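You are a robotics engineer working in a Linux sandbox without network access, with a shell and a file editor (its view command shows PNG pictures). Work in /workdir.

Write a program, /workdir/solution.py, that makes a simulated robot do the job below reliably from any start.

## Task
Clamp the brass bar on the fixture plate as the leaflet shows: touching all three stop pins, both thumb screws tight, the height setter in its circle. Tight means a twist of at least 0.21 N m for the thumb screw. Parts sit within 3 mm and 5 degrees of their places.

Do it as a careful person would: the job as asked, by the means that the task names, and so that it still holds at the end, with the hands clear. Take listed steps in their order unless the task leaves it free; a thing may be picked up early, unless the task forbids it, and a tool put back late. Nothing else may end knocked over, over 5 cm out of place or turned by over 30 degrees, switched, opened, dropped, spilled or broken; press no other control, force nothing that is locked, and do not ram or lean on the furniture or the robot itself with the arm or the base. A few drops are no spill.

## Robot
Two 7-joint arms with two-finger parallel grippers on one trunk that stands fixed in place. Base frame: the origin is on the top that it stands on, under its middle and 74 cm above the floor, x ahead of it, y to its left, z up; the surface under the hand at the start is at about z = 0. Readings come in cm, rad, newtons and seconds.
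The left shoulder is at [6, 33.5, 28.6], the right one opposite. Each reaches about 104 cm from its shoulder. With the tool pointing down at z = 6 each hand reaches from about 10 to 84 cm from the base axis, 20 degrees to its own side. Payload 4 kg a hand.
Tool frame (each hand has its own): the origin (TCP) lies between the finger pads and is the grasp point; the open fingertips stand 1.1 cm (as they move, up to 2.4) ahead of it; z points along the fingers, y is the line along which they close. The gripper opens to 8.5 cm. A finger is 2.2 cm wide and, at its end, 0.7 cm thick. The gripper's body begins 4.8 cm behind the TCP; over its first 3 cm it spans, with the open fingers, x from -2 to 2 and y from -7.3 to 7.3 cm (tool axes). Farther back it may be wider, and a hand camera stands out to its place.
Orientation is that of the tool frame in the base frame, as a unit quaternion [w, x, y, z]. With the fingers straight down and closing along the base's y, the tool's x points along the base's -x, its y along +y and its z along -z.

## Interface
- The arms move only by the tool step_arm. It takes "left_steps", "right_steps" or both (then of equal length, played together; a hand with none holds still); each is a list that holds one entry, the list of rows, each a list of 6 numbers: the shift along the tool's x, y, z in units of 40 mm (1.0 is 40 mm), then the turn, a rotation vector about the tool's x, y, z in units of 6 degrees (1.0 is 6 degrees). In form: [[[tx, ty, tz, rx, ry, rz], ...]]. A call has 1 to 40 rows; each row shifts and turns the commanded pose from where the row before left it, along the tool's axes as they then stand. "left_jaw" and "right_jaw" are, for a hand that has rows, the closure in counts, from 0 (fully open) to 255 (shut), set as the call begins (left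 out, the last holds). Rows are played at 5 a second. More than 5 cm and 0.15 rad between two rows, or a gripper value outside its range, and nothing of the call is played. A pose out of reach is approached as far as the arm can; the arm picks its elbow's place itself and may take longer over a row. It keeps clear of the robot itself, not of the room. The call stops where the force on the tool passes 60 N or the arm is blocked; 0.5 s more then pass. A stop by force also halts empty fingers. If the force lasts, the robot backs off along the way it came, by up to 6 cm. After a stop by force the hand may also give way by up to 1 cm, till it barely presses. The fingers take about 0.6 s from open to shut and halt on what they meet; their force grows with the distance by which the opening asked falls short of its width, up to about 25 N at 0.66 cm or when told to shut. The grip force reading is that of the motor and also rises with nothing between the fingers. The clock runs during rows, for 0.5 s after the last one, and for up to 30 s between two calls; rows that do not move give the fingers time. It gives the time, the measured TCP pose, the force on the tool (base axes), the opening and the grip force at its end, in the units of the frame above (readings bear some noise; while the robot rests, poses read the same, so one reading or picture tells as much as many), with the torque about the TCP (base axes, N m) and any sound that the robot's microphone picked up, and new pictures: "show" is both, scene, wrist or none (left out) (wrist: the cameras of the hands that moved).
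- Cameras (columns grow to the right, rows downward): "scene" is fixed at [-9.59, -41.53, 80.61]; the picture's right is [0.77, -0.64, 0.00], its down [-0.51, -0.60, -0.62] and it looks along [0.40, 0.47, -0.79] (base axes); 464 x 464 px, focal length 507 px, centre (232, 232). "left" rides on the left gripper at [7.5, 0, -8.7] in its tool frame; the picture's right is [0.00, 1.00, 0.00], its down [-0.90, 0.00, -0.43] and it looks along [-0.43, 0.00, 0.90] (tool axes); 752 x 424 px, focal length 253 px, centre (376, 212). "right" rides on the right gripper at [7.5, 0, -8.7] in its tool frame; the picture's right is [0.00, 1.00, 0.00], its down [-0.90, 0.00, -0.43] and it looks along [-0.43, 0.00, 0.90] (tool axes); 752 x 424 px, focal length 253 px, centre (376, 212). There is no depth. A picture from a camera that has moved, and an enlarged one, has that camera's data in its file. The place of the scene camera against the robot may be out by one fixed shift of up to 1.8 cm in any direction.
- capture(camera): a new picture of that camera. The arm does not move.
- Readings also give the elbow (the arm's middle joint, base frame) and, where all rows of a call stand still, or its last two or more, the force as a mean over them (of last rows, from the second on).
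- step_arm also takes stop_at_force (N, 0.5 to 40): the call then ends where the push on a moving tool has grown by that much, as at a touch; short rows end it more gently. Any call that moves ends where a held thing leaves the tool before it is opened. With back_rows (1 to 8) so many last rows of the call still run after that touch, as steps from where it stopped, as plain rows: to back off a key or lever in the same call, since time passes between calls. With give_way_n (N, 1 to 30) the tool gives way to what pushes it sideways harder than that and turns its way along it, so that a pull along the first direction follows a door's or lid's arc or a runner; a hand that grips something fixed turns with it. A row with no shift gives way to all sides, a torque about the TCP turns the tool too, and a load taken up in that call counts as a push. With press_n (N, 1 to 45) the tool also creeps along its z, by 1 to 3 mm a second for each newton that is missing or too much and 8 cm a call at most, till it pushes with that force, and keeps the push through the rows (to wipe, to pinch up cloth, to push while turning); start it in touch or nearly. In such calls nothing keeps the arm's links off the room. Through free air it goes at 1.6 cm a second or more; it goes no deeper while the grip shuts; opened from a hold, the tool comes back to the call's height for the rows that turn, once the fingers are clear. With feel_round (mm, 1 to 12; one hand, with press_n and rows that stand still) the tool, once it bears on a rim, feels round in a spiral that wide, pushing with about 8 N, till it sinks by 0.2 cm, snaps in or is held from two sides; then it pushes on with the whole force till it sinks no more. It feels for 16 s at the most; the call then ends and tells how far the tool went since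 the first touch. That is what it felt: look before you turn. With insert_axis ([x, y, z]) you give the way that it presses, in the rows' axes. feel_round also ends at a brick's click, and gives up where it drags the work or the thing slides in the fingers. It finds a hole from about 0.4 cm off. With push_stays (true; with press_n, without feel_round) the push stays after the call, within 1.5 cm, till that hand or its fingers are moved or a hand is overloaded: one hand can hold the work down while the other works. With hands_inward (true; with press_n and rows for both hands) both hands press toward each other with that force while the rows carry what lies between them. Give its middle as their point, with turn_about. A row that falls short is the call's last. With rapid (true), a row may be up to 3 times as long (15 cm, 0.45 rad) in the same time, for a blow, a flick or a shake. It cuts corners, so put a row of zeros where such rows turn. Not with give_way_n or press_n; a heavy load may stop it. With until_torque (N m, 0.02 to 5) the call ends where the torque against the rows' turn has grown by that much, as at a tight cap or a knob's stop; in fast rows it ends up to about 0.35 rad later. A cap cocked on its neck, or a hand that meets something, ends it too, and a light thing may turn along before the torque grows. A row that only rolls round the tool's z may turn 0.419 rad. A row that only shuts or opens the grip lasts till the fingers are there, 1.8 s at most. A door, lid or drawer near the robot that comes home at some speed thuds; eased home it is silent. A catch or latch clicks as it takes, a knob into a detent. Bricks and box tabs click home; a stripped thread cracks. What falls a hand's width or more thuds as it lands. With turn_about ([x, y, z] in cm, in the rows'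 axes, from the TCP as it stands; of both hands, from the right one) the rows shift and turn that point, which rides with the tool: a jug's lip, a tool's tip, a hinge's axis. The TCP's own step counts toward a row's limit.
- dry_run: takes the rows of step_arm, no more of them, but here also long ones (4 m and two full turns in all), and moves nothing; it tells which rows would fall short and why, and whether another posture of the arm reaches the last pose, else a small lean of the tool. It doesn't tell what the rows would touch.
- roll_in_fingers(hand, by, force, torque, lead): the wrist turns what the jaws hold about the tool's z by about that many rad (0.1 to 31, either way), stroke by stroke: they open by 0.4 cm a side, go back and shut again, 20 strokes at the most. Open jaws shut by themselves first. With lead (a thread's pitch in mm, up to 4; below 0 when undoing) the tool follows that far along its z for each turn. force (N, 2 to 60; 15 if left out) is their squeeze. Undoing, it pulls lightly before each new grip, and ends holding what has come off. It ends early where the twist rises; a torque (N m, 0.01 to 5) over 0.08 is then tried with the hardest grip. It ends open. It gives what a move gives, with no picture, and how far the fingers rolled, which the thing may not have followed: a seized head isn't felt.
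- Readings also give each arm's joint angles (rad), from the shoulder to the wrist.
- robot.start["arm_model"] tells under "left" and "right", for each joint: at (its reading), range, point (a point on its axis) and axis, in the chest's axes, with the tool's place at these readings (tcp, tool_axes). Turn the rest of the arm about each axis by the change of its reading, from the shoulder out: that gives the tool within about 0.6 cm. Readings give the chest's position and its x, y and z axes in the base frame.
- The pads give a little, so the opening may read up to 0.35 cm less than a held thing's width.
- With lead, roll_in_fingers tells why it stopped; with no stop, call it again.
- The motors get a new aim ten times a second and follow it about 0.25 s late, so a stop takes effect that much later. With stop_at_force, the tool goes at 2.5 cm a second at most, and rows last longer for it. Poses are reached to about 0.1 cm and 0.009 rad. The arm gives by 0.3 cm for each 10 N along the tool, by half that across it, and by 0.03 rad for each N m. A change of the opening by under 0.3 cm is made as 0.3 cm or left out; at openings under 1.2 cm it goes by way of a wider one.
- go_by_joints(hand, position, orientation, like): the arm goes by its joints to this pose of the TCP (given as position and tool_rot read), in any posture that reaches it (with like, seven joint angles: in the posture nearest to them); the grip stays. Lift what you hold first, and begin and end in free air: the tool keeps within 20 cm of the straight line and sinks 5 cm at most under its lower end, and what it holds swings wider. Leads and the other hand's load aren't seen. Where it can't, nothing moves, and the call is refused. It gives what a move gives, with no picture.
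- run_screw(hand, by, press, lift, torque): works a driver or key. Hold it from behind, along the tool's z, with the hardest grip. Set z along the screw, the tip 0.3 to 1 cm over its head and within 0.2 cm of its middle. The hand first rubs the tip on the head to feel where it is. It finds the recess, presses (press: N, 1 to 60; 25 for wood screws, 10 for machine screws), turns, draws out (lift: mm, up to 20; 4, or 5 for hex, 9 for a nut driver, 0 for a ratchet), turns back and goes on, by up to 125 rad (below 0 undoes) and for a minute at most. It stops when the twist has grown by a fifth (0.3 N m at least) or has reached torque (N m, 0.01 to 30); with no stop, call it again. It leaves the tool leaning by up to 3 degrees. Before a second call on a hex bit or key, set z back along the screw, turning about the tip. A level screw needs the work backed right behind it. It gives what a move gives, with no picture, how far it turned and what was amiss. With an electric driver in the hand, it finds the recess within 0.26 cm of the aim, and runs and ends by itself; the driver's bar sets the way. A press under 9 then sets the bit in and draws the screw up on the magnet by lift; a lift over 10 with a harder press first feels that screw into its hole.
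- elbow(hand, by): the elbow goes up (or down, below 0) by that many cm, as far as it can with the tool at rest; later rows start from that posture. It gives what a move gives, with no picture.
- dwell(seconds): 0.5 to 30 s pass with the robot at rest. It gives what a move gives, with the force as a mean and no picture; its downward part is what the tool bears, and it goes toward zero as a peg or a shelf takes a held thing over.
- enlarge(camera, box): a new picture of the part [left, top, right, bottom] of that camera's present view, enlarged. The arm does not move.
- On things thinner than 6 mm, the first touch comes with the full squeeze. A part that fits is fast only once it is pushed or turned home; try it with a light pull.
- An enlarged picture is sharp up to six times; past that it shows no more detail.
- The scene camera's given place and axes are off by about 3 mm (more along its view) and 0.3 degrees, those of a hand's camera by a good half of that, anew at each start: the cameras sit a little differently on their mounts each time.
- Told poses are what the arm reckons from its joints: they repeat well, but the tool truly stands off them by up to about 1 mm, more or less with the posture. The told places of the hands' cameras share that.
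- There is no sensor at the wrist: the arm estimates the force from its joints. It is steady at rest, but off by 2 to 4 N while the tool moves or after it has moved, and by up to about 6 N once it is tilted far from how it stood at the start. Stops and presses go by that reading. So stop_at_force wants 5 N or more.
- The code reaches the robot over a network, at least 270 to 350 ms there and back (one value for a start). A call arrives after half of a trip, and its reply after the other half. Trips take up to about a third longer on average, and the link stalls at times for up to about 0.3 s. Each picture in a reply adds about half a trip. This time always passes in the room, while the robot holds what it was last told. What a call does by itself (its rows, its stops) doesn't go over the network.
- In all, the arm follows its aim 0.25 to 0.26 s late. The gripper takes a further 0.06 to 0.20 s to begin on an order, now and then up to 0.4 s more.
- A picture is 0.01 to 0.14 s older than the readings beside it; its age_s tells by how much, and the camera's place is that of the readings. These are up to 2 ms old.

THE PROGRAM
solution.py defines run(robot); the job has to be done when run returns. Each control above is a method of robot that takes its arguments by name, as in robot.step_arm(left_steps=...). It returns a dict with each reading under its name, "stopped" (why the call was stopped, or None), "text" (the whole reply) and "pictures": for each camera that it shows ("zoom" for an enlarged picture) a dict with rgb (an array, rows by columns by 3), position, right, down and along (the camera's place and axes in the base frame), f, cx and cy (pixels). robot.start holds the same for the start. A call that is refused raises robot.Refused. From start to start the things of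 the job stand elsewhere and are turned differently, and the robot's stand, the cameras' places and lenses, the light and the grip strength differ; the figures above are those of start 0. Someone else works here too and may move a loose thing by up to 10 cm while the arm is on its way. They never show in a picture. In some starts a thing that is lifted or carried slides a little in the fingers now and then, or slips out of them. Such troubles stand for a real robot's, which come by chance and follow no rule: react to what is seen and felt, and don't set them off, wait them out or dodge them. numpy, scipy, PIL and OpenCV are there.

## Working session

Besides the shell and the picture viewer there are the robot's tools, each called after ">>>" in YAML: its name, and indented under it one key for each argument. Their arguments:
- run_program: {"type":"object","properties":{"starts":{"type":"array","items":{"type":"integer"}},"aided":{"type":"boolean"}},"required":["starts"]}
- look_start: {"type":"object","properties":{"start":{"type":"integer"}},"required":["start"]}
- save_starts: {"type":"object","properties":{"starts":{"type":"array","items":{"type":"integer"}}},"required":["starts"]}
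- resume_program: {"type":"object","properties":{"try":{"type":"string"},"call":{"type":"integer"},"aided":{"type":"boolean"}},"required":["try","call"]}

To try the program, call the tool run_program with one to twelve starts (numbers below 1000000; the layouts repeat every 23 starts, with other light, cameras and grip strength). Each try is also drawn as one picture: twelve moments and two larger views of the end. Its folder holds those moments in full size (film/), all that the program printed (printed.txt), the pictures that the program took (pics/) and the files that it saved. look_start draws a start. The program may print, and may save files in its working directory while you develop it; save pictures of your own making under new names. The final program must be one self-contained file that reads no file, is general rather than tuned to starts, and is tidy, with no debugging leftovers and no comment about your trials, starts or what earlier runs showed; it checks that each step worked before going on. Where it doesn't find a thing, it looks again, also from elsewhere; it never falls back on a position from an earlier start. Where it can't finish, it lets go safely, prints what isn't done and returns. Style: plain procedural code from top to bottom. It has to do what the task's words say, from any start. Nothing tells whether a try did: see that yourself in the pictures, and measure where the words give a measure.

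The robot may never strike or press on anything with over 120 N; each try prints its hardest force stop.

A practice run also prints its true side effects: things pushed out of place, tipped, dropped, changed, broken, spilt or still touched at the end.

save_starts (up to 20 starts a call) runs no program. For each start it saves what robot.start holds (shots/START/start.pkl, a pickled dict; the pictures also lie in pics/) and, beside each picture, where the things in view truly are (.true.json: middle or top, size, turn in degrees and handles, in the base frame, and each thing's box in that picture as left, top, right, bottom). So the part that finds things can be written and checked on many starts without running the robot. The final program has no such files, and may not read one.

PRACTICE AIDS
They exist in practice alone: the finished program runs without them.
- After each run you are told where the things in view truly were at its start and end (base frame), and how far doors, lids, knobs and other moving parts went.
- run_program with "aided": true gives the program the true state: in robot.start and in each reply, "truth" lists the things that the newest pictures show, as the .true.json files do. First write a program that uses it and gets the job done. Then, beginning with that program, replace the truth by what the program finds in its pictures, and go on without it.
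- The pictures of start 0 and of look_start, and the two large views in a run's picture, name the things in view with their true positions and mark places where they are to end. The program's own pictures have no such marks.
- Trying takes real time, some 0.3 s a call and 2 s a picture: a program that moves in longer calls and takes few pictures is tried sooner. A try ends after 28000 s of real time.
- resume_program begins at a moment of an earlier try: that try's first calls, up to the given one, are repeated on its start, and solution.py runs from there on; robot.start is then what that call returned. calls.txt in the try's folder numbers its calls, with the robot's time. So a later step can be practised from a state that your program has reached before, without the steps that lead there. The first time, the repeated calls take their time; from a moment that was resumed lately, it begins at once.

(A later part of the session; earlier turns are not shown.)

View /workdir/runs/029_start82/film.png

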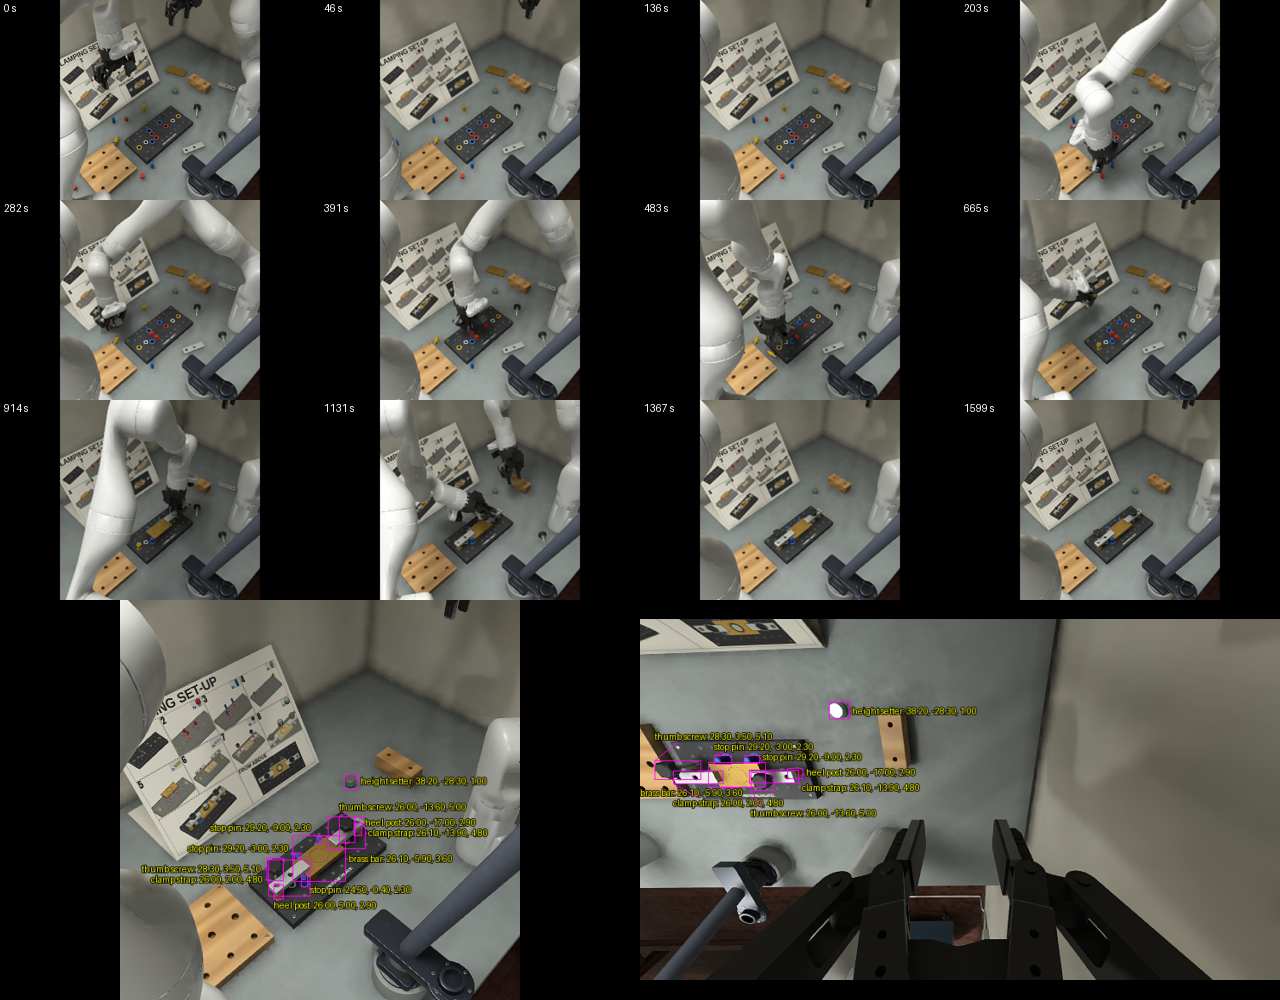

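```bash
cd /workdir && for s in 83 89; do echo == $s; grep -n "TESTDROP" runs/029_start$s/log.txt; L=$(grep -n "TESTDROP" runs/029_start$s/log.txt | tail -1 | cut -d: -f1); tail -n +$L runs/029_start$s/log.txt | cut -c1-230 | grep -v "shift\|lower" | head -40; done; for s in 84 85 86 87; do grep TESTDROP runs/029_start$s/log.txt; tail -1 runs/029_start$s/log.txt; done
```

```text
== 83
13:  59  191.2 TESTDROP button [-0.20 2.26 0.68]
285: 567 1563.0 TESTDROP setter [1.63 -0.66 0.51]
 567 1563.0 TESTDROP setter [1.63 -0.66 0.51]
 567 1563.0 forget setter (25.71,-58.91,1.00 t0 y-0)
 567 1563.0 look round [32.62 -21.65 0.00]
 571 1570.5 tries setter []
 571 1570.5 look again setter 1
 603 1662.4 tries setter []
 603 1662.4 look again setter 2
 635 1761.2 tries setter []
 635 1761.2 look again setter 3
 667 1859.7 tries setter []
cpu 108
== 89
75: 183  483.0 TESTDROP pin [-1.54 1.72 0.15]
177: 345  784.5 TESTDROP strap [0.82 -0.86 -1.77]
 345  784.5 TESTDROP strap [0.82 -0.86 -1.77]
 345  784.5 forget strap (44.35,-7.62,0.60 t0 y-77)
 345  784.5 look round [31.72 -0.45 0.00]
 349  792.1 tries strap [[(13.78,5.21,0.60 t0 y63) 0.16] [(14.73,7.63,0.60 t0 y-119) 0.15] [(28.30,-5.10,0.60 t0 y164) 0.15] [(34.00,-4.98,0.60 t0 y22) 0.14] [(37.89,0.39,2.60 t0 y-132) 0.24]]
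 352  798.4 inspect strap (53.28,-19.53,0.60 t0 y-170) 1 [[(53.51,-19.33,0.60 t0 y-169) 0.53] [(53.51,-19.33,0.60 t0 y-169) 0.48]] TRUE [53.5, -19.4, 0.6] t0 y-169
 352  798.4 move strap left (50.56,-19.88,2.67 t180 y-169) (30.91,-1.98,6.91 t180 y-90) True False
 355  805.5 grip True 2.40 [0.01 -0.07 0.04]
 359  814.8 aim strap 1 [-0.09 0.09 0.06] [0.09 1.12 0.38] 0.40 (30.88,1.08,11.25 t2 y-90) TRUE [31.0, 0.9, 11.3] t0 y-90
 361  818.1 aim strap 1 [-0.01 -0.00 0.01] [0.08 0.19 0.24] 0.39 (30.83,1.18,6.30 t0 y-90) TRUE [30.9, 1.0, 6.3] t1 y-90
 367  826.9 seated strap [-0.04 -0.08 -0.00] 0.30 0.51 TRUE [31.0, 1.0, 4.8] t0 y-90
 367  826.9 step strap
 367  826.9 look again strap 1
 398  913.7 tries strap [[(-5.57,55.67,0.60 t0 y-90) 0.08] [(-5.57,49.98,0.60 t0 y90) 0.08] [(-5.57,58.54,0.60 t0 y-90) 0.08] [(-5.58,52.33,0.60 t0 y-90) 0.08] [(-5.58,45.20,0.60 t0 y-90) 0.08]]
 398  913.7 look again strap 2
 430 1010.6 tries strap [[(-5.41,52.79,0.60 t0 y90) 0.07] [(-5.41,49.48,0.60 t0 y-90) 0.07] [(-5.42,44.17,0.60 t0 y90) 0.07] [(-5.42,46.83,0.60 t0 y-90) 0.08] [(-5.40,55.19,0.60 t0 y-90) 0.07]]
 430 1010.6 look again strap 3
 462 1107.2 tries strap [[(-5.38,60.96,0.60 t0 y-90) 0.08] [(-5.38,57.59,0.60 t0 y-90) 0.07] [(-5.56,-40.63,0.60 t0 y90) 0.11] [(-5.39,50.83,0.60 t0 y90) 0.07] [(-5.39,48.77,0.60 t0 y90) 0.07]]
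cpu 110
  59  189.0 TESTDROP button [0.59 1.15 0.40]
 242  530.3 TESTDROP bar [-0.48 2.37 -1.99]
cpu 99
  57  197.1 TESTDROP button [2.11 -0.33 -1.32]
 300  706.5 TESTDROP strap [1.24 -1.09 0.20]
 363  841.0 TESTDROP screw [1.41 0.88 0.35]
 389  940.4 TESTDROP screw [-0.27 -1.68 0.71]
cpu 232
 297  686.8 TESTDROP strap [0.91 -1.54 0.94]
 397  939.8 TESTDROP screw [1.83 -2.48 -1.31]
 518 1327.0 TESTDROP screw [-1.50 -1.11 -1.97]
cpu 287
  58  193.2 TESTDROP button [1.26 0.43 0.27]
 272  613.2 TESTDROP bar [1.33 0.65 0.41]
 387  875.0 TESTDROP screw [-2.35 -0.66 -0.31]
 466 1119.1 TESTDROP screw [-1.28 1.15 -1.24]
cpu 215
```

```bash
cd /workdir && cat src/30_see.py src/40_fit.py | head -290; cat tools/ld.py
```

```text
# ---------------------------------------------------------------- pictures

def nominal_mount():
    """The hand camera in the tool frame: x to the picture's right, y down it, z along the view."""
    return frame(CAMERA_IN_TOOL, np.array([[0, -0.9026, -0.4305], [1, 0, 0], [0, -0.4305, 0.9026]]))


def camera(view):
    return view['tool'] @ S['mount'][view['hand']]


def as_view(hand, picture):
    tool = tool_pose(hand)
    return {'hand': hand, 'tool': tool, 'rgb': np.ascontiguousarray(picture['rgb'], np.uint8),
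            'f': float(picture['f']), 'centre': np.array([picture['cx'], picture['cy']], float),
            'screens': hand_solids(tool, opening(hand)) + arm_solids(other(hand))}


def wide_view(hand):
    return as_view(hand, S['robot'].capture(camera=hand)['pictures'][hand])


def bare_view(hand):
    """A hand camera's place and lens, with no new picture."""
    return as_view(hand, S['robot'].start['pictures'][hand])


def close_view(hand, points, margin):
    """An enlarged picture that takes in these points and a margin (cm) round them."""
    lens = bare_view(hand)
    whole = np.array(lens['rgb'].shape[1::-1])
    spots = pixels(lens, np.vstack([np.array(points) + margin * side * camera(lens)[:3, axis]
                                    for side in (-1, 1) for axis in (0, 1)]))
    size = np.clip(np.ptp(spots, axis=0) / whole, 0.2, 1).max() * whole
    corner = np.clip((spots.min(0) + spots.max(0) - size) / 2, 0, whole - size)
    reply = S['robot'].enlarge(camera=hand, box=[int(v) for v in (*corner, *(corner + size))])
    return as_view(hand, reply['pictures']['zoom'])


def pixels(view, points):
    pose = camera(view)
    local = (points - pose[:3, 3]) @ pose[:3, :3]
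    return view['centre'] + view['f'] * local[..., :2] / np.maximum(local[..., 2:], 0.01)


def in_picture(view, spots, border=2):
    return ((spots > border) & (spots < np.array(view['rgb'].shape[1::-1]) - border)).all(-1)


def shades(view, spots):
    """Log colours at a grid of picture spots, the bench top being neutral."""
    spots = np.clip(spots - 0.5, -5, 5000).astype(np.float32)
    colours = cv2.remap(view['rgb'], spots, None, cv2.INTER_LINEAR, borderMode=cv2.BORDER_REPLICATE)
    return np.log(colours + np.float32(6)) - S['white'][view['hand']]


def balance_white(hand, views):
    """The commonest colour in a hand's pictures is that of the bench top."""
    colours = np.concatenate([view['rgb'][:230:4, 150:600:4].reshape(-1, 3)
                              for view in views if view['hand'] == hand])
    colours = np.log(colours + 6.0)
    tints = colours - colours[:, 1:2]
    common = np.median(tints, 0)
    for _ in range(3):
        alike = np.abs(tints - common).max(1) < 0.06
        common = np.median(tints[alike], 0)
    S['white'][hand] = (common + np.median(colours[alike, 1])).astype(np.float32)


def ramp(value, low, high):
    return np.clip((value - low) / (high - low), 0, 1)


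def likeness(colour, shade):
    """From 0 to 1, how much log colours look like the named colour."""
    warm, cold = shade[..., 0] - shade[..., 1], shade[..., 2] - shade[..., 1]
    if colour == 'red':
        return ramp(warm + np.minimum(cold, 0), 0.17, 0.55)
    if colour == 'blue':
        return ramp(cold - warm, 0.25, 0.65)
    if colour == 'yellow':
        return ramp(-cold - warm, 0.17, 0.34) * ramp(warm, -0.05, 0.05)
    if colour == 'ochre':
        return ramp(-cold - warm, 0.35, 0.6) * ramp(warm, -0.05, 0.05)
    if colour == 'green':
        return ramp(-warm, 0.06, 0.25) * ramp(-cold, 0.0, 0.12)
    if colour == 'wood':
        return ramp(warm, 0.1, 0.18) * ramp(-cold, 0.15, 0.25) * ramp(-cold - warm, 0.3, 0.2)
    neutral = ramp(np.maximum(np.abs(warm), np.abs(cold)), 0.3, 0.15)
    return neutral * ramp(shade[..., 1], -0.35, -0.75) if colour == 'black' else neutral


def map_grid(low, high, cell):
    return np.stack(np.meshgrid(*[np.arange(a, b, cell) for a, b in zip(low, high)], indexing='ij'), -1)


def tall_solids():
    return robot_solids() + S['fixed'].get('leaflet', []) + S['fixed'].get('walls', [])


def overhead(views, grid, height, feature):
    """Lay each picture on a level plane and average a feature of it over the pictures."""
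    points = np.dstack([grid, np.full(grid.shape[:2], height)])
    coarse = points[::3, ::3]
    total, count = 0, np.zeros(grid.shape[:2], np.float32)
    for view in views:
        spots = pixels(view, points)
        seen = in_picture(view, spots[::3, ::3], 4)
        if not seen.any():
            continue
        eye = camera(view)[:3, 3]
        below = eye + (coarse[seen] - eye) * eye[2] / max(eye[2] - height, 0.1)
        seen[seen] = ~hidden(view['screens'] + tall_solids(), below, eye)
        seen = ndimage.binary_erosion(seen, border_value=1).repeat(3, 0).repeat(3, 1)
        seen = seen[:grid.shape[0], :grid.shape[1]]
        total = total + np.atleast_3d(feature(shades(view, spots))) * seen[..., None]
        count += seen
    return total / np.maximum(count, 1)[..., None], count


# ---------------------------------------------------------------- fitting shapes to edges

def circle(centre, radius, colour, angles=None):
    """Edge samples round a level circle: points, tangents, a point on the inner side, colours."""
    if angles is None:
        angles = np.arange(0, 2 * PI, PI / 14)
    out = np.stack([np.cos(angles), np.sin(angles), 0 * angles], 1)
    return centre + radius * out, np.cross(UP, out), centre + 0 * out, [colour] * len(out)


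def line(start, end, inner, colour, spacing):
    count = max(2, int(np.linalg.norm(end - start) / spacing))
    points = start + np.outer((np.arange(count) + 0.5) / count, end - start)
    return points, unit(end - start) + 0 * points, inner + 0 * points, [colour] * count


def outline(kind, eye):
    """The edges of a shape that face an eye, all in the shape's own axes."""
    pieces = []
    if kind == 'plate':
        pieces = [circle(np.array([x, y, FLAT[kind][2]]), r, colour) for x, y, r, colour in RINGS]
    elif kind in FLAT:
        half = np.array(FLAT[kind]) - (0.04 if kind == 'strap' else 0)
        for axis in range(3):
            for a, b in ((-1, -1), (-1, 1), (1, -1), (1, 1)):
                middle = np.roll([0, a, b], axis) * half
                along = np.roll([1, 0, 0], axis) * half
                if (np.sign(middle) * (eye - middle) > 0).any() and middle[2] >= 0:
                    pieces.append(line(middle - along, middle + along, 0.6 * middle, COLOUR[kind], 0.25))
        if kind == 'strap':
            pieces += [circle(np.array([x, 0, half[2] - 0.08]), 0.46, 'steel') for x in STRAP_HOLES]
    else:
        aside = np.hypot(eye[0], eye[1])
        for r, low, high, colour in ROUND[kind]:
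            inner = (low + high) / 2 * UP
            spread = np.arccos(min(r / max(aside, 1e-6), 1))
            for angle in heading(eye) + np.array([-spread, spread]):
                rim = r * np.array([np.cos(angle), np.sin(angle), 0])
                if aside > 2 * r:
                    pieces.append(line(rim + low * UP, rim + high * UP, inner, colour, 0.13))
            angles = np.arange(-PI, PI, 0.15 / r)
            for z, faces_eye in ((low, eye[2] < low), (high, eye[2] > high)):
                kept = angles[faces_eye | (np.abs(angles) < spread)]
                points, tangents, _, colours = circle(z * UP, r - 0.03, colour, kept + heading(eye))
                pieces.append((points, tangents, inner + 0 * points, colours))
    return [np.concatenate(column) for column in zip(*pieces)]


def visible_edges(kind, pose, view, screens):
    """The edge samples of a shape that a picture can show, in the shape's own axes."""
    eye = camera(view)[:3, 3]
    edges = outline(kind, (eye - pose[:3, 3]) @ pose[:3, :3])
    points = carried(pose, edges[0])
    shown = in_picture(view, pixels(view, points), 4)
    own = [] if kind in FLAT else part_solids(kind, pose)
    shown &= ~hidden(nearby(screens, pose[:3, 3]) + own + view['screens'], points + 0.05 * unit(eye - points), eye)
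    return [column[shown] for column in edges]


def edge_misses(edges, pose, view, reach):
    """Look across each edge sample for the picture's edge, up to reach (cm) either way.

    Gives the samples' places, the direction across each, the miss along it (cm), how strong
    the edge found is, and how strong an edge lies on the sample itself.
    """
    lens = camera(view)
    points, inner = carried(pose, edges[0]), carried(pose, edges[2])
    spots = pixels(view, points)
    along = unit(pixels(view, points + 0.01 * edges[1] @ pose[:3, :3].T) - spots)
    normal = along[:, ::-1] * [1, -1]
    normal *= np.where((normal * (spots - pixels(view, inner))).sum(1) < 0, -1, 1)[:, None]
    scale = view['f'] / np.maximum((points - lens[:3, 3]) @ lens[:3, 2], 1)
    step = np.maximum(reach * scale / 10, 0.4)
    gap = int(np.clip(np.round(max(1.3, 0.035 * scale.mean()) / step.mean()), 1, 5))
    offsets = np.arange(-10 - gap, 11 + gap)
    profile = shades(view, spots[:, None] + (step[:, None] * offsets)[..., None] * normal[:, None])
    alike = np.zeros(profile.shape[:2])
    for colour in set(edges[3]):
        alike[edges[3] == colour] = likeness(colour, profile[edges[3] == colour])
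    change = np.linalg.norm(profile[:, 2 * gap:] - profile[:, :-2 * gap], axis=2)
    strength = change / (change + 0.35) * (0.15 + 0.85 * alike[:, :-2 * gap]) * (1 - 0.4 * alike[:, 2 * gap:])
    favoured = strength * np.exp(-(np.arange(-10, 11) / 11) ** 2)
    rows, best = np.arange(len(points)), favoured.argmax(1)
    window = np.clip(best[:, None] + np.arange(-gap - 1, gap + 2), 0, 20)
    peak = change[rows[:, None], window] ** 3 + 1e-9
    miss = ((peak * window).sum(1) / peak.sum(1) - 10) * step / scale
    slant = (normal * (spots - view['centre'])).sum(1) / view['f']
    across = np.column_stack([normal, -slant]) @ lens[:3, :3].T
    return points, across, miss, strength[rows, best], strength[:, 9:12].max(1)


def edge_weights(miss, strength, reach):
    noise = 0.012 + 0.15 * reach
    weights = strength / (1 + (miss / (0.02 + 0.4 * reach)) ** 2) ** 2
    return weights * min(1.0, 60 / len(miss)) / noise ** 2


def motion_rows(points, across, centre, axes):
    """How the edges move with a shift along, and a turn about, each of the axes at a centre."""
    return np.hstack([across @ axes, np.cross(points - centre, across) @ axes])


def nudged(pose, change, centre, axes):
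    rotation = turn(axes @ change[3:])
    return frame(centre + axes @ change[:3] + rotation @ (pose[:3, 3] - centre), rotation @ pose[:3, :3])


def fit(kind, pose, views, doubt, reaches, screens=(), axes=np.eye(3), pivot=None):
    """Move a shape onto the pictures' edges; gives the pose and how well it then agrees (0 to 1).

    doubt is how far the first pose may be off: shifts along the axes, then turns about them.
    """
    pivot = pose[:3, 3] if pivot is None else pivot
    stiffness = np.diag(1 / np.square(doubt))
    moved = np.zeros(6)
    for reach in reaches:
        if reach == reaches[0] or reach == reaches[len(reaches) // 2]:
            seen = [(view, visible_edges(kind, pose, view, screens)) for view in views]
            seen = [(view, edges) for view, edges in seen if len(edges[0]) >= 12]
        if not seen:
            return pose, 0.0
        matrix, pull, agreement = stiffness.copy(), -stiffness @ moved, []
        for view, edges in seen:
            points, across, miss, strength, here = edge_misses(edges, pose, view, reach)
            rows = motion_rows(points, across, pivot + axes @ moved[:3], axes)
            weights = edge_weights(miss, strength, reach)
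            matrix += rows.T @ (rows * weights[:, None])
            pull += rows.T @ (weights * miss)
            agreement.append(here)
        change = np.linalg.solve(matrix, pull)
        pose = nudged(pose, change, pivot + axes @ moved[:3], axes)
        moved += change
    return pose, float(np.concatenate(agreement).mean())


def calibrate(views):
    """Fit the plate, and each camera's place on its hand, to the rings in many pictures."""
    doubt = np.array([1, 1, 1e-3, 1e-4, 1e-4, 0.1] + 2 * [0.15, 0.15, 0.15, 0.003, 0.003, 0.003])
    moved = np.zeros(18)
    seen = [(view, visible_edges('plate', S['plate'], view, above_plate())) for view in views]
    for reach in (0.4, 0.3, 0.2, 0.15, 0.1, 0.1):
        matrix = np.diag(doubt ** -2)
        pull = -matrix @ moved
        for view, edges in seen:
            if len(edges[0]) < 60:
                continue
            points, across, miss, strength, _ = edge_misses(edges, S['plate'], view, reach)
            lens, first = camera(view), 6 if view['hand'] == 'left' else 12
            rows = np.zeros((len(miss), 18))
            rows[:, :6] = motion_rows(points, across, S['plate'][:3, 3], np.eye(3))
            rows[:, first:first + 6] = -motion_rows(points, across, lens[:3, 3], lens[:3, :3])
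            weights = edge_weights(miss, strength, reach) * 0.1 * min(view['f'] / 500, 1) ** 2
            matrix += rows.T @ (rows * weights[:, None])
            pull += rows.T @ (weights * miss)
        change = np.linalg.solve(matrix, pull)
        moved += change
        S['plate'] = nudged(S['plate'], change[:6], S['plate'][:3, 3], np.eye(3))
        for hand, part in (('left', change[6:12]), ('right', change[12:])):
            S['mount'][hand] = S['mount'][hand] @ frame(part[:3], turn(part[3:]))
    S['fixed']['plate'] = part_solids('plate', S['plate'])


import pickle, glob, numpy as np, cv2, sys
def load(s):
    d = sorted(glob.glob(f'/workdir/runs/01[34]_start{s}/log.pkl'))[-1]
    start, log = pickle.load(open(d,'rb'))
    truth={}
    for r in [start]+[r for h,r in log]:
        for t in r.get('truth',[]): truth[(t['name'],tuple(t['centre']))]=t
    return start, log, list(truth.values())
def project(pic,P):
    d=np.asarray(P,float)-pic['position']; z=d@pic['along']
    return np.stack([pic['cx']+pic['f']*(d@pic['right'])/z, pic['cy']+pic['f']*(d@pic['down'])/z],-1), z
def src(*names):
    g={}
    fs=sorted(glob.glob('/workdir/src/*.py'))
    for f in fs: exec(compile(open(f).read(),f,'exec'),g)
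    return g
def setup(g,s):
    S=g['S']; S.clear(); st,log,truth=load(s)
    S.update(now=st,parts=[],held=None,fixed={},white={},mount={h:g['nominal_mount']() for h in g['SIDE']})
    views=[]
    for h,r in log:
        S['now']=r; views.append(g['as_view'](h,r['pictures'][h]))
    for h in g['SIDE']: g['balance_white'](h,views)
    return views,truth
def show(ims,cols,name='a'):
    ims=[np.ascontiguousarray(i) for i in ims]
    while len(ims)%cols: ims.append(ims[0]*0)
    cv2.imwrite(f'/workdir/view/{name}.png',np.vstack([np.hstack(ims[i:i+cols]) for i in range(0,len(ims),cols)])[...,::-1])
def u8(a): 
    a=np.clip(np.nan_to_num(a)*255,0,255).astype(np.uint8)[::-1,::-1]
    return a if a.ndim==3 and a.shape[2]==3 else np.dstack([a]*3)
NAMES={'rest button':'button','stop pin':'pin','heel post':'post','brass bar':'bar','clamp strap':'strap','thumb screw':'screw','height setter':'setter'}
def tparts(truth): return [dict(t,kind=NAMES[t['name']]) for t in truth if t['name'] in NAMES]
def desc(kind,pose):
    tilt=np.degrees(np.arccos(np.clip(pose[2,2],-1,1)))
    v=pose[:3,0] if kind in('bar','strap') else -pose[:3,2]
    return '%s(%.1f,%.1f,%.1f) t%.0f y%.0f'%(kind,*pose[:3,3],tilt,np.degrees(np.arctan2(v[1],v[0])))
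def crop(g,view,point,half=3.5,size=220,draw=()):
    c=g['pixels'](view,np.array(point,float)); sc=view['f']/((np.array(point)-g['camera'](view)[:3,3])@g['camera'](view)[:3,2])
    k=size/(2*half*sc); M=np.array([[k,0,size/2-k*(c[0]-.5)],[0,k,size/2-k*(c[1]-.5)]])
    im=cv2.warpAffine(view['rgb'],M,(size,size),flags=cv2.INTER_CUBIC)
    for kind,pose in draw:
        e=g['visible_edges'](kind,pose,view,[])
        for u in (g['pixels'](view,g['carried'](pose,e[0]))-c)*k+size/2:
            if 0<=u[0]<size and 0<=u[1]<size: im[int(u[1]),int(u[0])]=(0,255,0)
    return np.ascontiguousarray(im[::-1,::-1])
def true_pose(g,t):
    turn,frame,UP=g['turn'],g['frame'],g['UP']; k=t['kind']
    if k in g['FLAT']: return frame(t['centre'],turn(np.radians(t['yaw'])*UP))
    return frame(t['centre'],turn(np.radians(t['yaw']+180)*UP)@turn([0,np.radians(t['tilt']),0]))
def tdesc(tool):
    return '(%.0f,%.0f) y%.0f t%.0f'%(*tool[:2,3],np.degrees(np.arctan2(tool[1,0],tool[0,0])),np.degrees(np.arcsin(tool[2,0])))
def wire(g,view,solids,point,half,size):
    im=crop(g,view,point,half,size)[::-1,::-1].copy()
    c=g['pixels'](view,np.array(point,float)); sc=view['f']/((np.array(point)-g['camera'](view)[:3,3])@g['camera'](view)[:3,2]); k=size/(2*half*sc)
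    for pose,h,rd in solids:
        a=np.linspace(0,2*np.pi,40) if rd else np.pi/4+np.arange(5)*np.pi/2
        ring=np.stack([np.cos(a),np.sin(a)],1)*(1 if rd else 2**.5)
        for z in (-1,1):
            P=g['carried'](pose,np.column_stack([ring,0*a+z])*h)
            u=(g['pixels'](view,P)-c)*k+size/2
            if np.abs(u).max()<1e4: cv2.polylines(im,[u.astype(np.int32)],False,(0,255,0),1)
    return np.ascontiguousarray(im[::-1,::-1])
def looks(run):
    out={}
    with open(f'/workdir/runs/{run}/looks.pkl','rb') as f:
        while True:
            try: r=pickle.load(f)
            except EOFError: break
            out[r[0]]=r
    return out
def look(g,run,call,L=None):
    """restore S at a capture and give (view, truth)"""
    L=L or looks(run); c,hand,meta,snap,truth=L[call]
    g['S'].clear(); g['S'].update(pickle.loads(pickle.dumps(snap)))
    fs=sorted([x for x in glob.glob(f'/workdir/runs/{run}/pics/*.png') if '/000_' not in x],key=lambda x:int(x.split('/')[-1].split('_')[0]))
    f=fs[len(fs)-len(L)+sorted(L).index(call)]
    return g['as_view'](hand,dict(meta,rgb=cv2.imread(f)[...,::-1])),truth
```

```bash
cd /workdir && cat > /tmp/slips.py <<'E'
import glob,re,numpy as np
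for f in sorted(glob.glob('runs/02[3-8]_*/log.txt')):
    L=open(f).read().splitlines(); mv=None; grip=False; seen=[]
    for l in L:
        p=l.split()
        if len(p)<3: continue
        if p[2]=='move': mv=l; grip=False; seen=[]
        elif p[2]=='grip': grip=p[3]=='True'
        elif p[2] in('aim','lower','seated'): seen.append(p[2])
        elif p[2]=='stopped' and 'le' in l and ('left the' in l or 'leav' in l or 'held' in l): seen.append('STOP:'+p[3])
        elif p[2]=='step': mv=None
        elif p[2]=='look' and p[3]=='round' and mv and grip:
            xy=np.array([float(x) for x in re.findall(r'-?\d+\.\d+',l.split('round')[1])][:2])
            ps=[np.array([float(x) for x in m.split(',')]) for m in re.findall(r'\((-?[\d.]+,-?[\d.]+),',mv)]
            print(f[5:-8],p[0],mv.split()[3],'final' if mv.split()[-2]=='True' else 'stage','from pick %.0f to place %.0f'%(np.linalg.norm(xy-ps[0]),np.linalg.norm(xy-ps[1])),seen[-4:])
            mv=None
E
python3 /tmp/slips.py
```

```text
025_start37 130 button stage from pick 1 to place 2 ['STOP:step_arm', 'lower']
025_start37 523 setter final from pick 0 to place 38 ['STOP:step_arm']
025_start38 40 button final from pick 16 to place 5 ['STOP:go_by_joints']
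025_start38 90 button stage from pick 1 to place 29 ['STOP:go_by_joints']
025_start38 308 strap stage from pick 4 to place 40 []
025_start38 377 screw final from pick 15 to place 1 ['STOP:step_arm', 'seated', 'seated', 'seated']
025_start38 444 screw final from pick 16 to place 1 ['seated', 'seated', 'seated', 'seated']
025_start39 231 bar final from pick 0 to place 20 ['STOP:step_arm']
025_start39 314 screw final from pick 0 to place 16 ['STOP:step_arm']
025_start39 367 screw final from pick 43 to place 1 ['seated', 'seated', 'seated', 'seated']
025_start40 335 screw stage from pick 16 to place 2 ['lower']
025_start41 59 button final from pick 3 to place 14 ['STOP:go_by_joints']
025_start42 102 pin final from pick 0 to place 11 ['STOP:step_arm']
025_start42 286 strap final from pick 10 to place 31 ['STOP:go_by_joints']
025_start43 371 strap final from pick 1 to place 16 []
025_start43 438 screw final from pick 39 to place 1 ['lower', 'seated', 'seated', 'seated']
025_start43 478 screw final from pick 18 to place 1 ['lower', 'seated', 'seated', 'seated']
025_start44 136 pin final from pick 0 to place 33 ['STOP:step_arm']
025_start44 184 pin stage from pick 1 to place 34 []
025_start44 270 post final from pick 17 to place 0 ['aim', 'STOP:step_arm']
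025_start44 312 bar final from pick 11 to place 32 ['STOP:go_by_joints']
025_start44 393 screw final from pick 3 to place 10 ['STOP:go_by_joints']
025_start44 460 screw final from pick 20 to place 1 ['seated', 'seated', 'seated', 'seated']
025_start47 310 screw final from pick 2 to place 15 ['STOP:go_by_joints']
025_start52 60 button stage from pick 0 to place 31 []
025_start69 79 button stage from pick 23 to place 17 ['STOP:go_by_joints']
027_start51 246 bar final from pick 0 to place 46 []
027_start54 300 strap final from pick 1 to place 25 []
027_start55 156 pin stage from pick 0 to place 30 ['STOP:step_arm']
027_start55 215 post final from pick 33 to place 0 ['aim', 'aim', 'STOP:step_arm', 'lower']
027_start55 433 screw final from pick 0 to place 13 ['STOP:step_arm']
027_start56 44 button final from pick 0 to place 16 []
027_start57 44 button final from pick 0 to place 13 []
027_start59 172 post final from pick 0 to place 20 ['STOP:step_arm']
027_start59 244 bar final from pick 0 to place 40 ['STOP:step_arm']
027_start59 287 strap final from pick 0 to place 15 ['STOP:step_arm']
027_start59 646 setter final from pick 0 to place 0 ['STOP:step_arm']
028_start70 173 post final from pick 16 to place 27 ['STOP:go_by_joints']
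028_start70 241 bar stage from pick 0 to place 20 ['STOP:step_arm']
028_start70 257 bar stage from pick 2 to place 21 []
028_start71 213 bar stage from pick 0 to place 50 []
028_start77 138 button final from pick 10 to place 13 ['STOP:go_by_joints']
028_start77 280 post final from pick 0 to place 18 ['STOP:step_arm']
028_start77 327 post stage from pick 0 to place 2 ['STOP:step_arm']
028_start77 476 screw stage from pick 38 to place 2 ['lower']
028_start77 527 screw stage from pick 32 to place 3 ['STOP:step_arm', 'lower']
028_start78 71 button final from pick 0 to place 15 []
028_start79 56 button final from pick 0 to place 15 []
028_start80 151 pin final from pick 6 to place 23 ['STOP:go_by_joints']
028_start81 376 screw final from pick 4 to place 19 ['STOP:step_arm', 'lower']
028_start81 396 screw stage from pick 20 to place 2 ['STOP:step_arm', 'lower']
```

```bash
cd /workdir && cat /tmp/ed.py; cat /tmp/t4.py; cat /tmp/u12.py; sed -n 1,108p src/50_survey.py; grep -n "def " src/10_geom.py
```

```text
def sub(p,a,b,n=1):
    s=open(p).read(); assert a in s,(p,a); open(p,'w').write(s.replace(a,b) if n==0 else s.replace(a,b,n))
def between(p,a,b,new):
    s=open(p).read(); i=s.index(a); j=s.index(b,i) if b else len(s); open(p,'w').write(s[:i]+new+s[j:])
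G='src/10_geom.py'; M='src/20_motion.py'; F='src/40_fit.py'; V='src/50_survey.py'; P='src/55_parts.py'; PL='src/60_plan.py'; H='src/70_handle.py'; C='src/80_clamp.py'; R='src/90_run.py'; HD='src/00_head.py'
import sys,time; sys.path.insert(0,'/workdir/tools')
from ld import *
g=src(); globals().update(g)
for s in map(int,sys.argv[1:]):
    views,truth=setup(g,s); T=tparts(truth); S['doubted']=[]
    g['note']=lambda *a:None
    measure_room(views); ok=find_fixtures(views); t0=time.time()
    good=[];bad=[]
    def dbg(w,kind,tries):
        for pose,sc in tries:
            t=min([t for t in T if t['kind']==kind],key=lambda t:np.linalg.norm(pose[:3,3]-t['centre'])); e=np.linalg.norm(pose[:3,3]-t['centre'])
            (good if e<(1.5 if kind!='strap' else 4) else bad).append((sc,kind,t['centre']))
    g['note']=dbg
    find_parts(views,(-100,-100),(100,100))
    msg=[]
    for t in T:
        c=[p for p in S['parts'] if p['kind']==t['kind']]
        p=min(c,key=lambda p:np.linalg.norm(p['pose'][:3,3]-t['centre'])) if c else None
        e=np.linalg.norm(p['pose'][:3,3]-t['centre']) if p else 99
        tl=np.degrees(np.arccos(np.clip(p['pose'][2,2],-1,1))) if p else 0
        if t['kind']=='pin' and tl>170: tl=0
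        if e>0.45 or abs(tl-t['tilt'])>(20 if t['kind']!='screw' else 5): msg.append('%s%s t%d e%.1f got t%.0f'%(t['kind'],t['centre'],t['tilt'],e,tl))
    print(s,'%.0fs'%(time.time()-t0),' '.join('%s %02.0f/%02.0f'%(k[:3],100*min(max([x[0] for x in good if x[2]==t['centre']],default=0) for t in T if t['kind']==k),100*max([x[0] for x in bad if x[1]==k],default=0)) for k in WANTED),msg or '',flush=True)
import sys; sys.path.insert(0,'tools')
from ld import *
g=src(); g['note']=lambda *a:print([(desc('s',p),s) for p,s in a[2]]); globals().update(g)
run='028_start75'; L=looks(run)
for lo,hi in ((0,32),(405,437),(438,469)):
    views=[look(g,run,c,L)[0] for c in sorted(L) if lo<=c<=hi]; look(g,run,437,L)
    find_parts(views,*S['bench'])
# ---------------------------------------------------------------- finding things

def match(layers, template, yaws):
    """Slide and turn a template of points (x, y, layer) over maps; best score and yaw by cell."""
    best, best_yaw = -np.inf, 0.0
    for yaw in yaws:
        maps = layers(yaw)
        steps = np.round(np.array(template)[:, :2] @ turn(yaw * UP)[:2, :2].T / CELL).astype(int)
        pad = np.abs(steps).max()
        rows, columns = maps[0].shape
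        maps = [np.pad(layer.astype(np.float32), pad) for layer in maps]
        total = sum(maps[point[2]][pad + i:pad + i + rows, pad + j:pad + j + columns]
                    for (i, j), point in zip(steps, template)) / len(template)
        best_yaw = np.where(total > best, yaw, best_yaw)
        best = np.maximum(best, total)
    return best, best_yaw


def peaks(score, apart, least, most):
    """Cells of the highest scores that lie apart."""
    score, found = score.copy(), []
    reach = int(apart / CELL)
    while len(found) < most and score.max() > least:
        i, j = np.unravel_index(score.argmax(), score.shape)
        found.append((i, j))
        score[max(i - reach, 0):i + reach + 1, max(j - reach, 0):j + reach + 1] = -np.inf
    return found


def rim_points(half, inset, layer, end_layer=None):
    x, y = half[0] - inset, half[1] - inset
    sides = [(u, s * y, layer) for u in np.linspace(-x, x, int(2 * x) + 2)[1:-1] for s in (-1, 1)]
    return sides + [(s * x, v, layer if end_layer is None else end_layer)
                    for v in np.linspace(-y, y, int(2 * y) + 3)[1:-1] for s in (-1, 1)]


def find_block(kind, layer, grid, middle):
    """The pose of the rectangle of this kind that a map of its colour shows best, and its score."""
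    template = rim_points(FLAT[kind], 0.5, 0) + rim_points(FLAT[kind], -0.5, 1)
    score, yaw = match(lambda _: [layer, 1 - layer], template, np.radians(np.arange(-90, 90, 6)))
    cell = np.unravel_index(score.argmax(), score.shape)
    return frame([*grid[cell], middle], turn(yaw[cell] * UP)), score[cell]


def measure_room(views):
    """Find the walls, the bench's rear edge and the leaflet: all are warmer in tint than the top."""
    grid = map_grid((-20, -90), (85, 70), CELL)
    S['fixed'] = {}
    tint, count = overhead(views, grid, 0, lambda shade: shade[..., 0] - shade[..., 2])
    tint, xs, ys = np.where(count > 0, tint[..., 0], 1.0), grid[:, 0, 0], grid[0, :, 1]
    off_x = np.percentile(tint[:, (ys > -50) & (ys < 50)], 15, axis=1) > 0.05
    off_y = np.percentile(tint[(xs > 12) & (xs < 58)], 25, axis=0) > 0.05
    warm = ramp(tint, 0.03, 0.09)
    front, rear = xs[off_x & (xs > 50)].min(initial=85), xs[off_x & (xs < 0)].max(initial=-20)
    right = ys[off_y & (ys < -45)].max(initial=-90)
    template = [(x, y, int(x < 0)) for y in np.arange(-20.5, 21, 1.0) for x in (-0.6, 0.6)]
    template += [(x, s * y, int(y > 21)) for s in (-1, 1) for x in (0.4, 0.8, 1.2, 1.6) for y in (20.4, 22.2)]
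    score, yaw = match(lambda _: [warm, 1 - warm], template, np.radians(np.arange(-20, 20.5, 1)))
    score[(xs < 30) | (xs > front - 10)] = 0
    score[:, ys > 40] = 0
    cell = np.unravel_index(score.argmax(), score.shape)
    foot = frame([*grid[cell], 0], turn(yaw[cell] * UP))
    S['fixed'] = {
        'walls': [box(frame([front + 49.5, 0, 0]), (50, 300, 300)), box(frame([0, right - 49.5, 0]), (300, 50, 300))],
        'leaflet': [box(foot @ frame([0, 0, 0], turn([0, 0.46, 0])) @ frame([6.8, 0, 15]), (7, 21.5, 15.5)),
                    box(foot @ frame([9.7, 0, 0]), (10, 21.5, 1))]}
    S['bench'] = np.array([rear + 0.5, right + 1]), np.array([front - 1, 70])


def find_fixtures(views):
    """Find the plate by its rings, then the wooden tray and rack; tells whether the plate was seen."""
    grid = map_grid(*S['bench'], CELL)
    colours = ['red', 'blue', 'yellow', 'wood', 'black']
    maps = overhead(views, grid, PLATE_TOP, lambda shade: np.dstack([likeness(c, shade) for c in colours]))[0]
    layers = [ndimage.gaussian_filter(maps[..., i], 0.4 / CELL) * 2 for i in range(3)] + [maps[..., 4]]
    template = [(x, y, colours.index(colour)) for x, y, _, colour in RINGS if colour in colours]
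    template += [(x, y, 3) for x in (-4, 4) for y in (-9, 9)]
    score, yaw = match(lambda _: layers, template, np.radians(np.arange(-180, 180, 4)))
    cell = np.unravel_index(score.argmax(), score.shape)
    plate = frame([*grid[cell], PLATE_TOP / 2], turn(yaw[cell] * UP))
    S['plate'], agreement = fit('plate', plate, nearest_views(views, plate[:3, 3], 6),
                                (1, 1, 0.02, 1e-4, 1e-4, 0.1), (0.6, 0.4, 0.3, 0.2, 0.15))
    if agreement < 0.2:
        return False
    calibrate(views)
    S['bench'][1][1] = min(70, S['plate'][1, 3] + 57)
    S['fixed']['next place'] = [box(frame([50, S['bench'][1][1] + 50 + beyond, 0]), (100, 50, height))
                                for beyond, height in ((0, 5), (5, 27))]
    wood = maps[..., 3]
    for kind in ('tray', 'rack'):
        if kind == 'rack':
            wood = overhead(views, grid, 2 * FLAT[kind][2], lambda shade: likeness('wood', shade))[0][..., 0]
            wood[distance_to(S['fixed'].get('tray', []), np.dstack([grid, 0 * wood])) < 4] = 0
        pose, score = find_block(kind, wood, grid, FLAT[kind][2])
        if score > 0.65:
            pose = fit(kind, pose, nearest_views(views, pose[:3, 3], 4), (1, 1, 0.01, 1e-4, 1e-4, 0.1),
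                       (0.7, 0.5, 0.3, 0.2))[0]
            S['fixed'][kind] = part_solids(kind, pose)
    return True


def nearest_views(views, point, most):
    """The pictures that show a point largest."""
    showing = [view for view in views if in_picture(view, pixels(view, point), 12)
               and not hidden(view['screens'] + tall_solids(), point[None], camera(view)[:3, 3])[0]]
    return sorted(showing, key=lambda view: np.linalg.norm(camera(view)[:3, 3] - point) / view['f'])[:most]


3:def turn(vector):
7:def frame(position=0, axes=np.eye(3)):
14:def shifted(pose, shift):
20:def carried(pose, points):
25:def unit(vector):
29:def heading(vector):
33:def angle_between(pose, other):
37:def hand_axes(yaw, tilt=0.0):
42:def box(pose, half):
46:def rod(start, end, radius):
54:def part_solids(kind, pose):
61:def distance_to(solids, points, cap=12.0):
77:def nearby(solids, point, within=12.0):
82:def ray_depths(solids, eye, rays):
98:def hidden(solids, points, eye):
105:def shoulder(hand):
109:def other(hand):
113:def tool_pose(hand):
118:def joints(hand):
122:def opening(hand):
126:def tip_ahead(width):
131:def euler(order, *angles):
135:def forward(hand, q):
148:def posture(hand, poses, like=None):
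167:def hand_spheres(width):
183:def hand_solids(pose, width):
194:def arm_solids(hand, q=None):
200:def robot_solids():
207:def bench_solids(skip=()):
216:def top_of(solid):
220:def above_plate(skip=()):
224:def clearance(hand, q, width, solids, load=None, floor=0.0):
241:def load_spheres(kind, grip):
250:def held_spheres():
```

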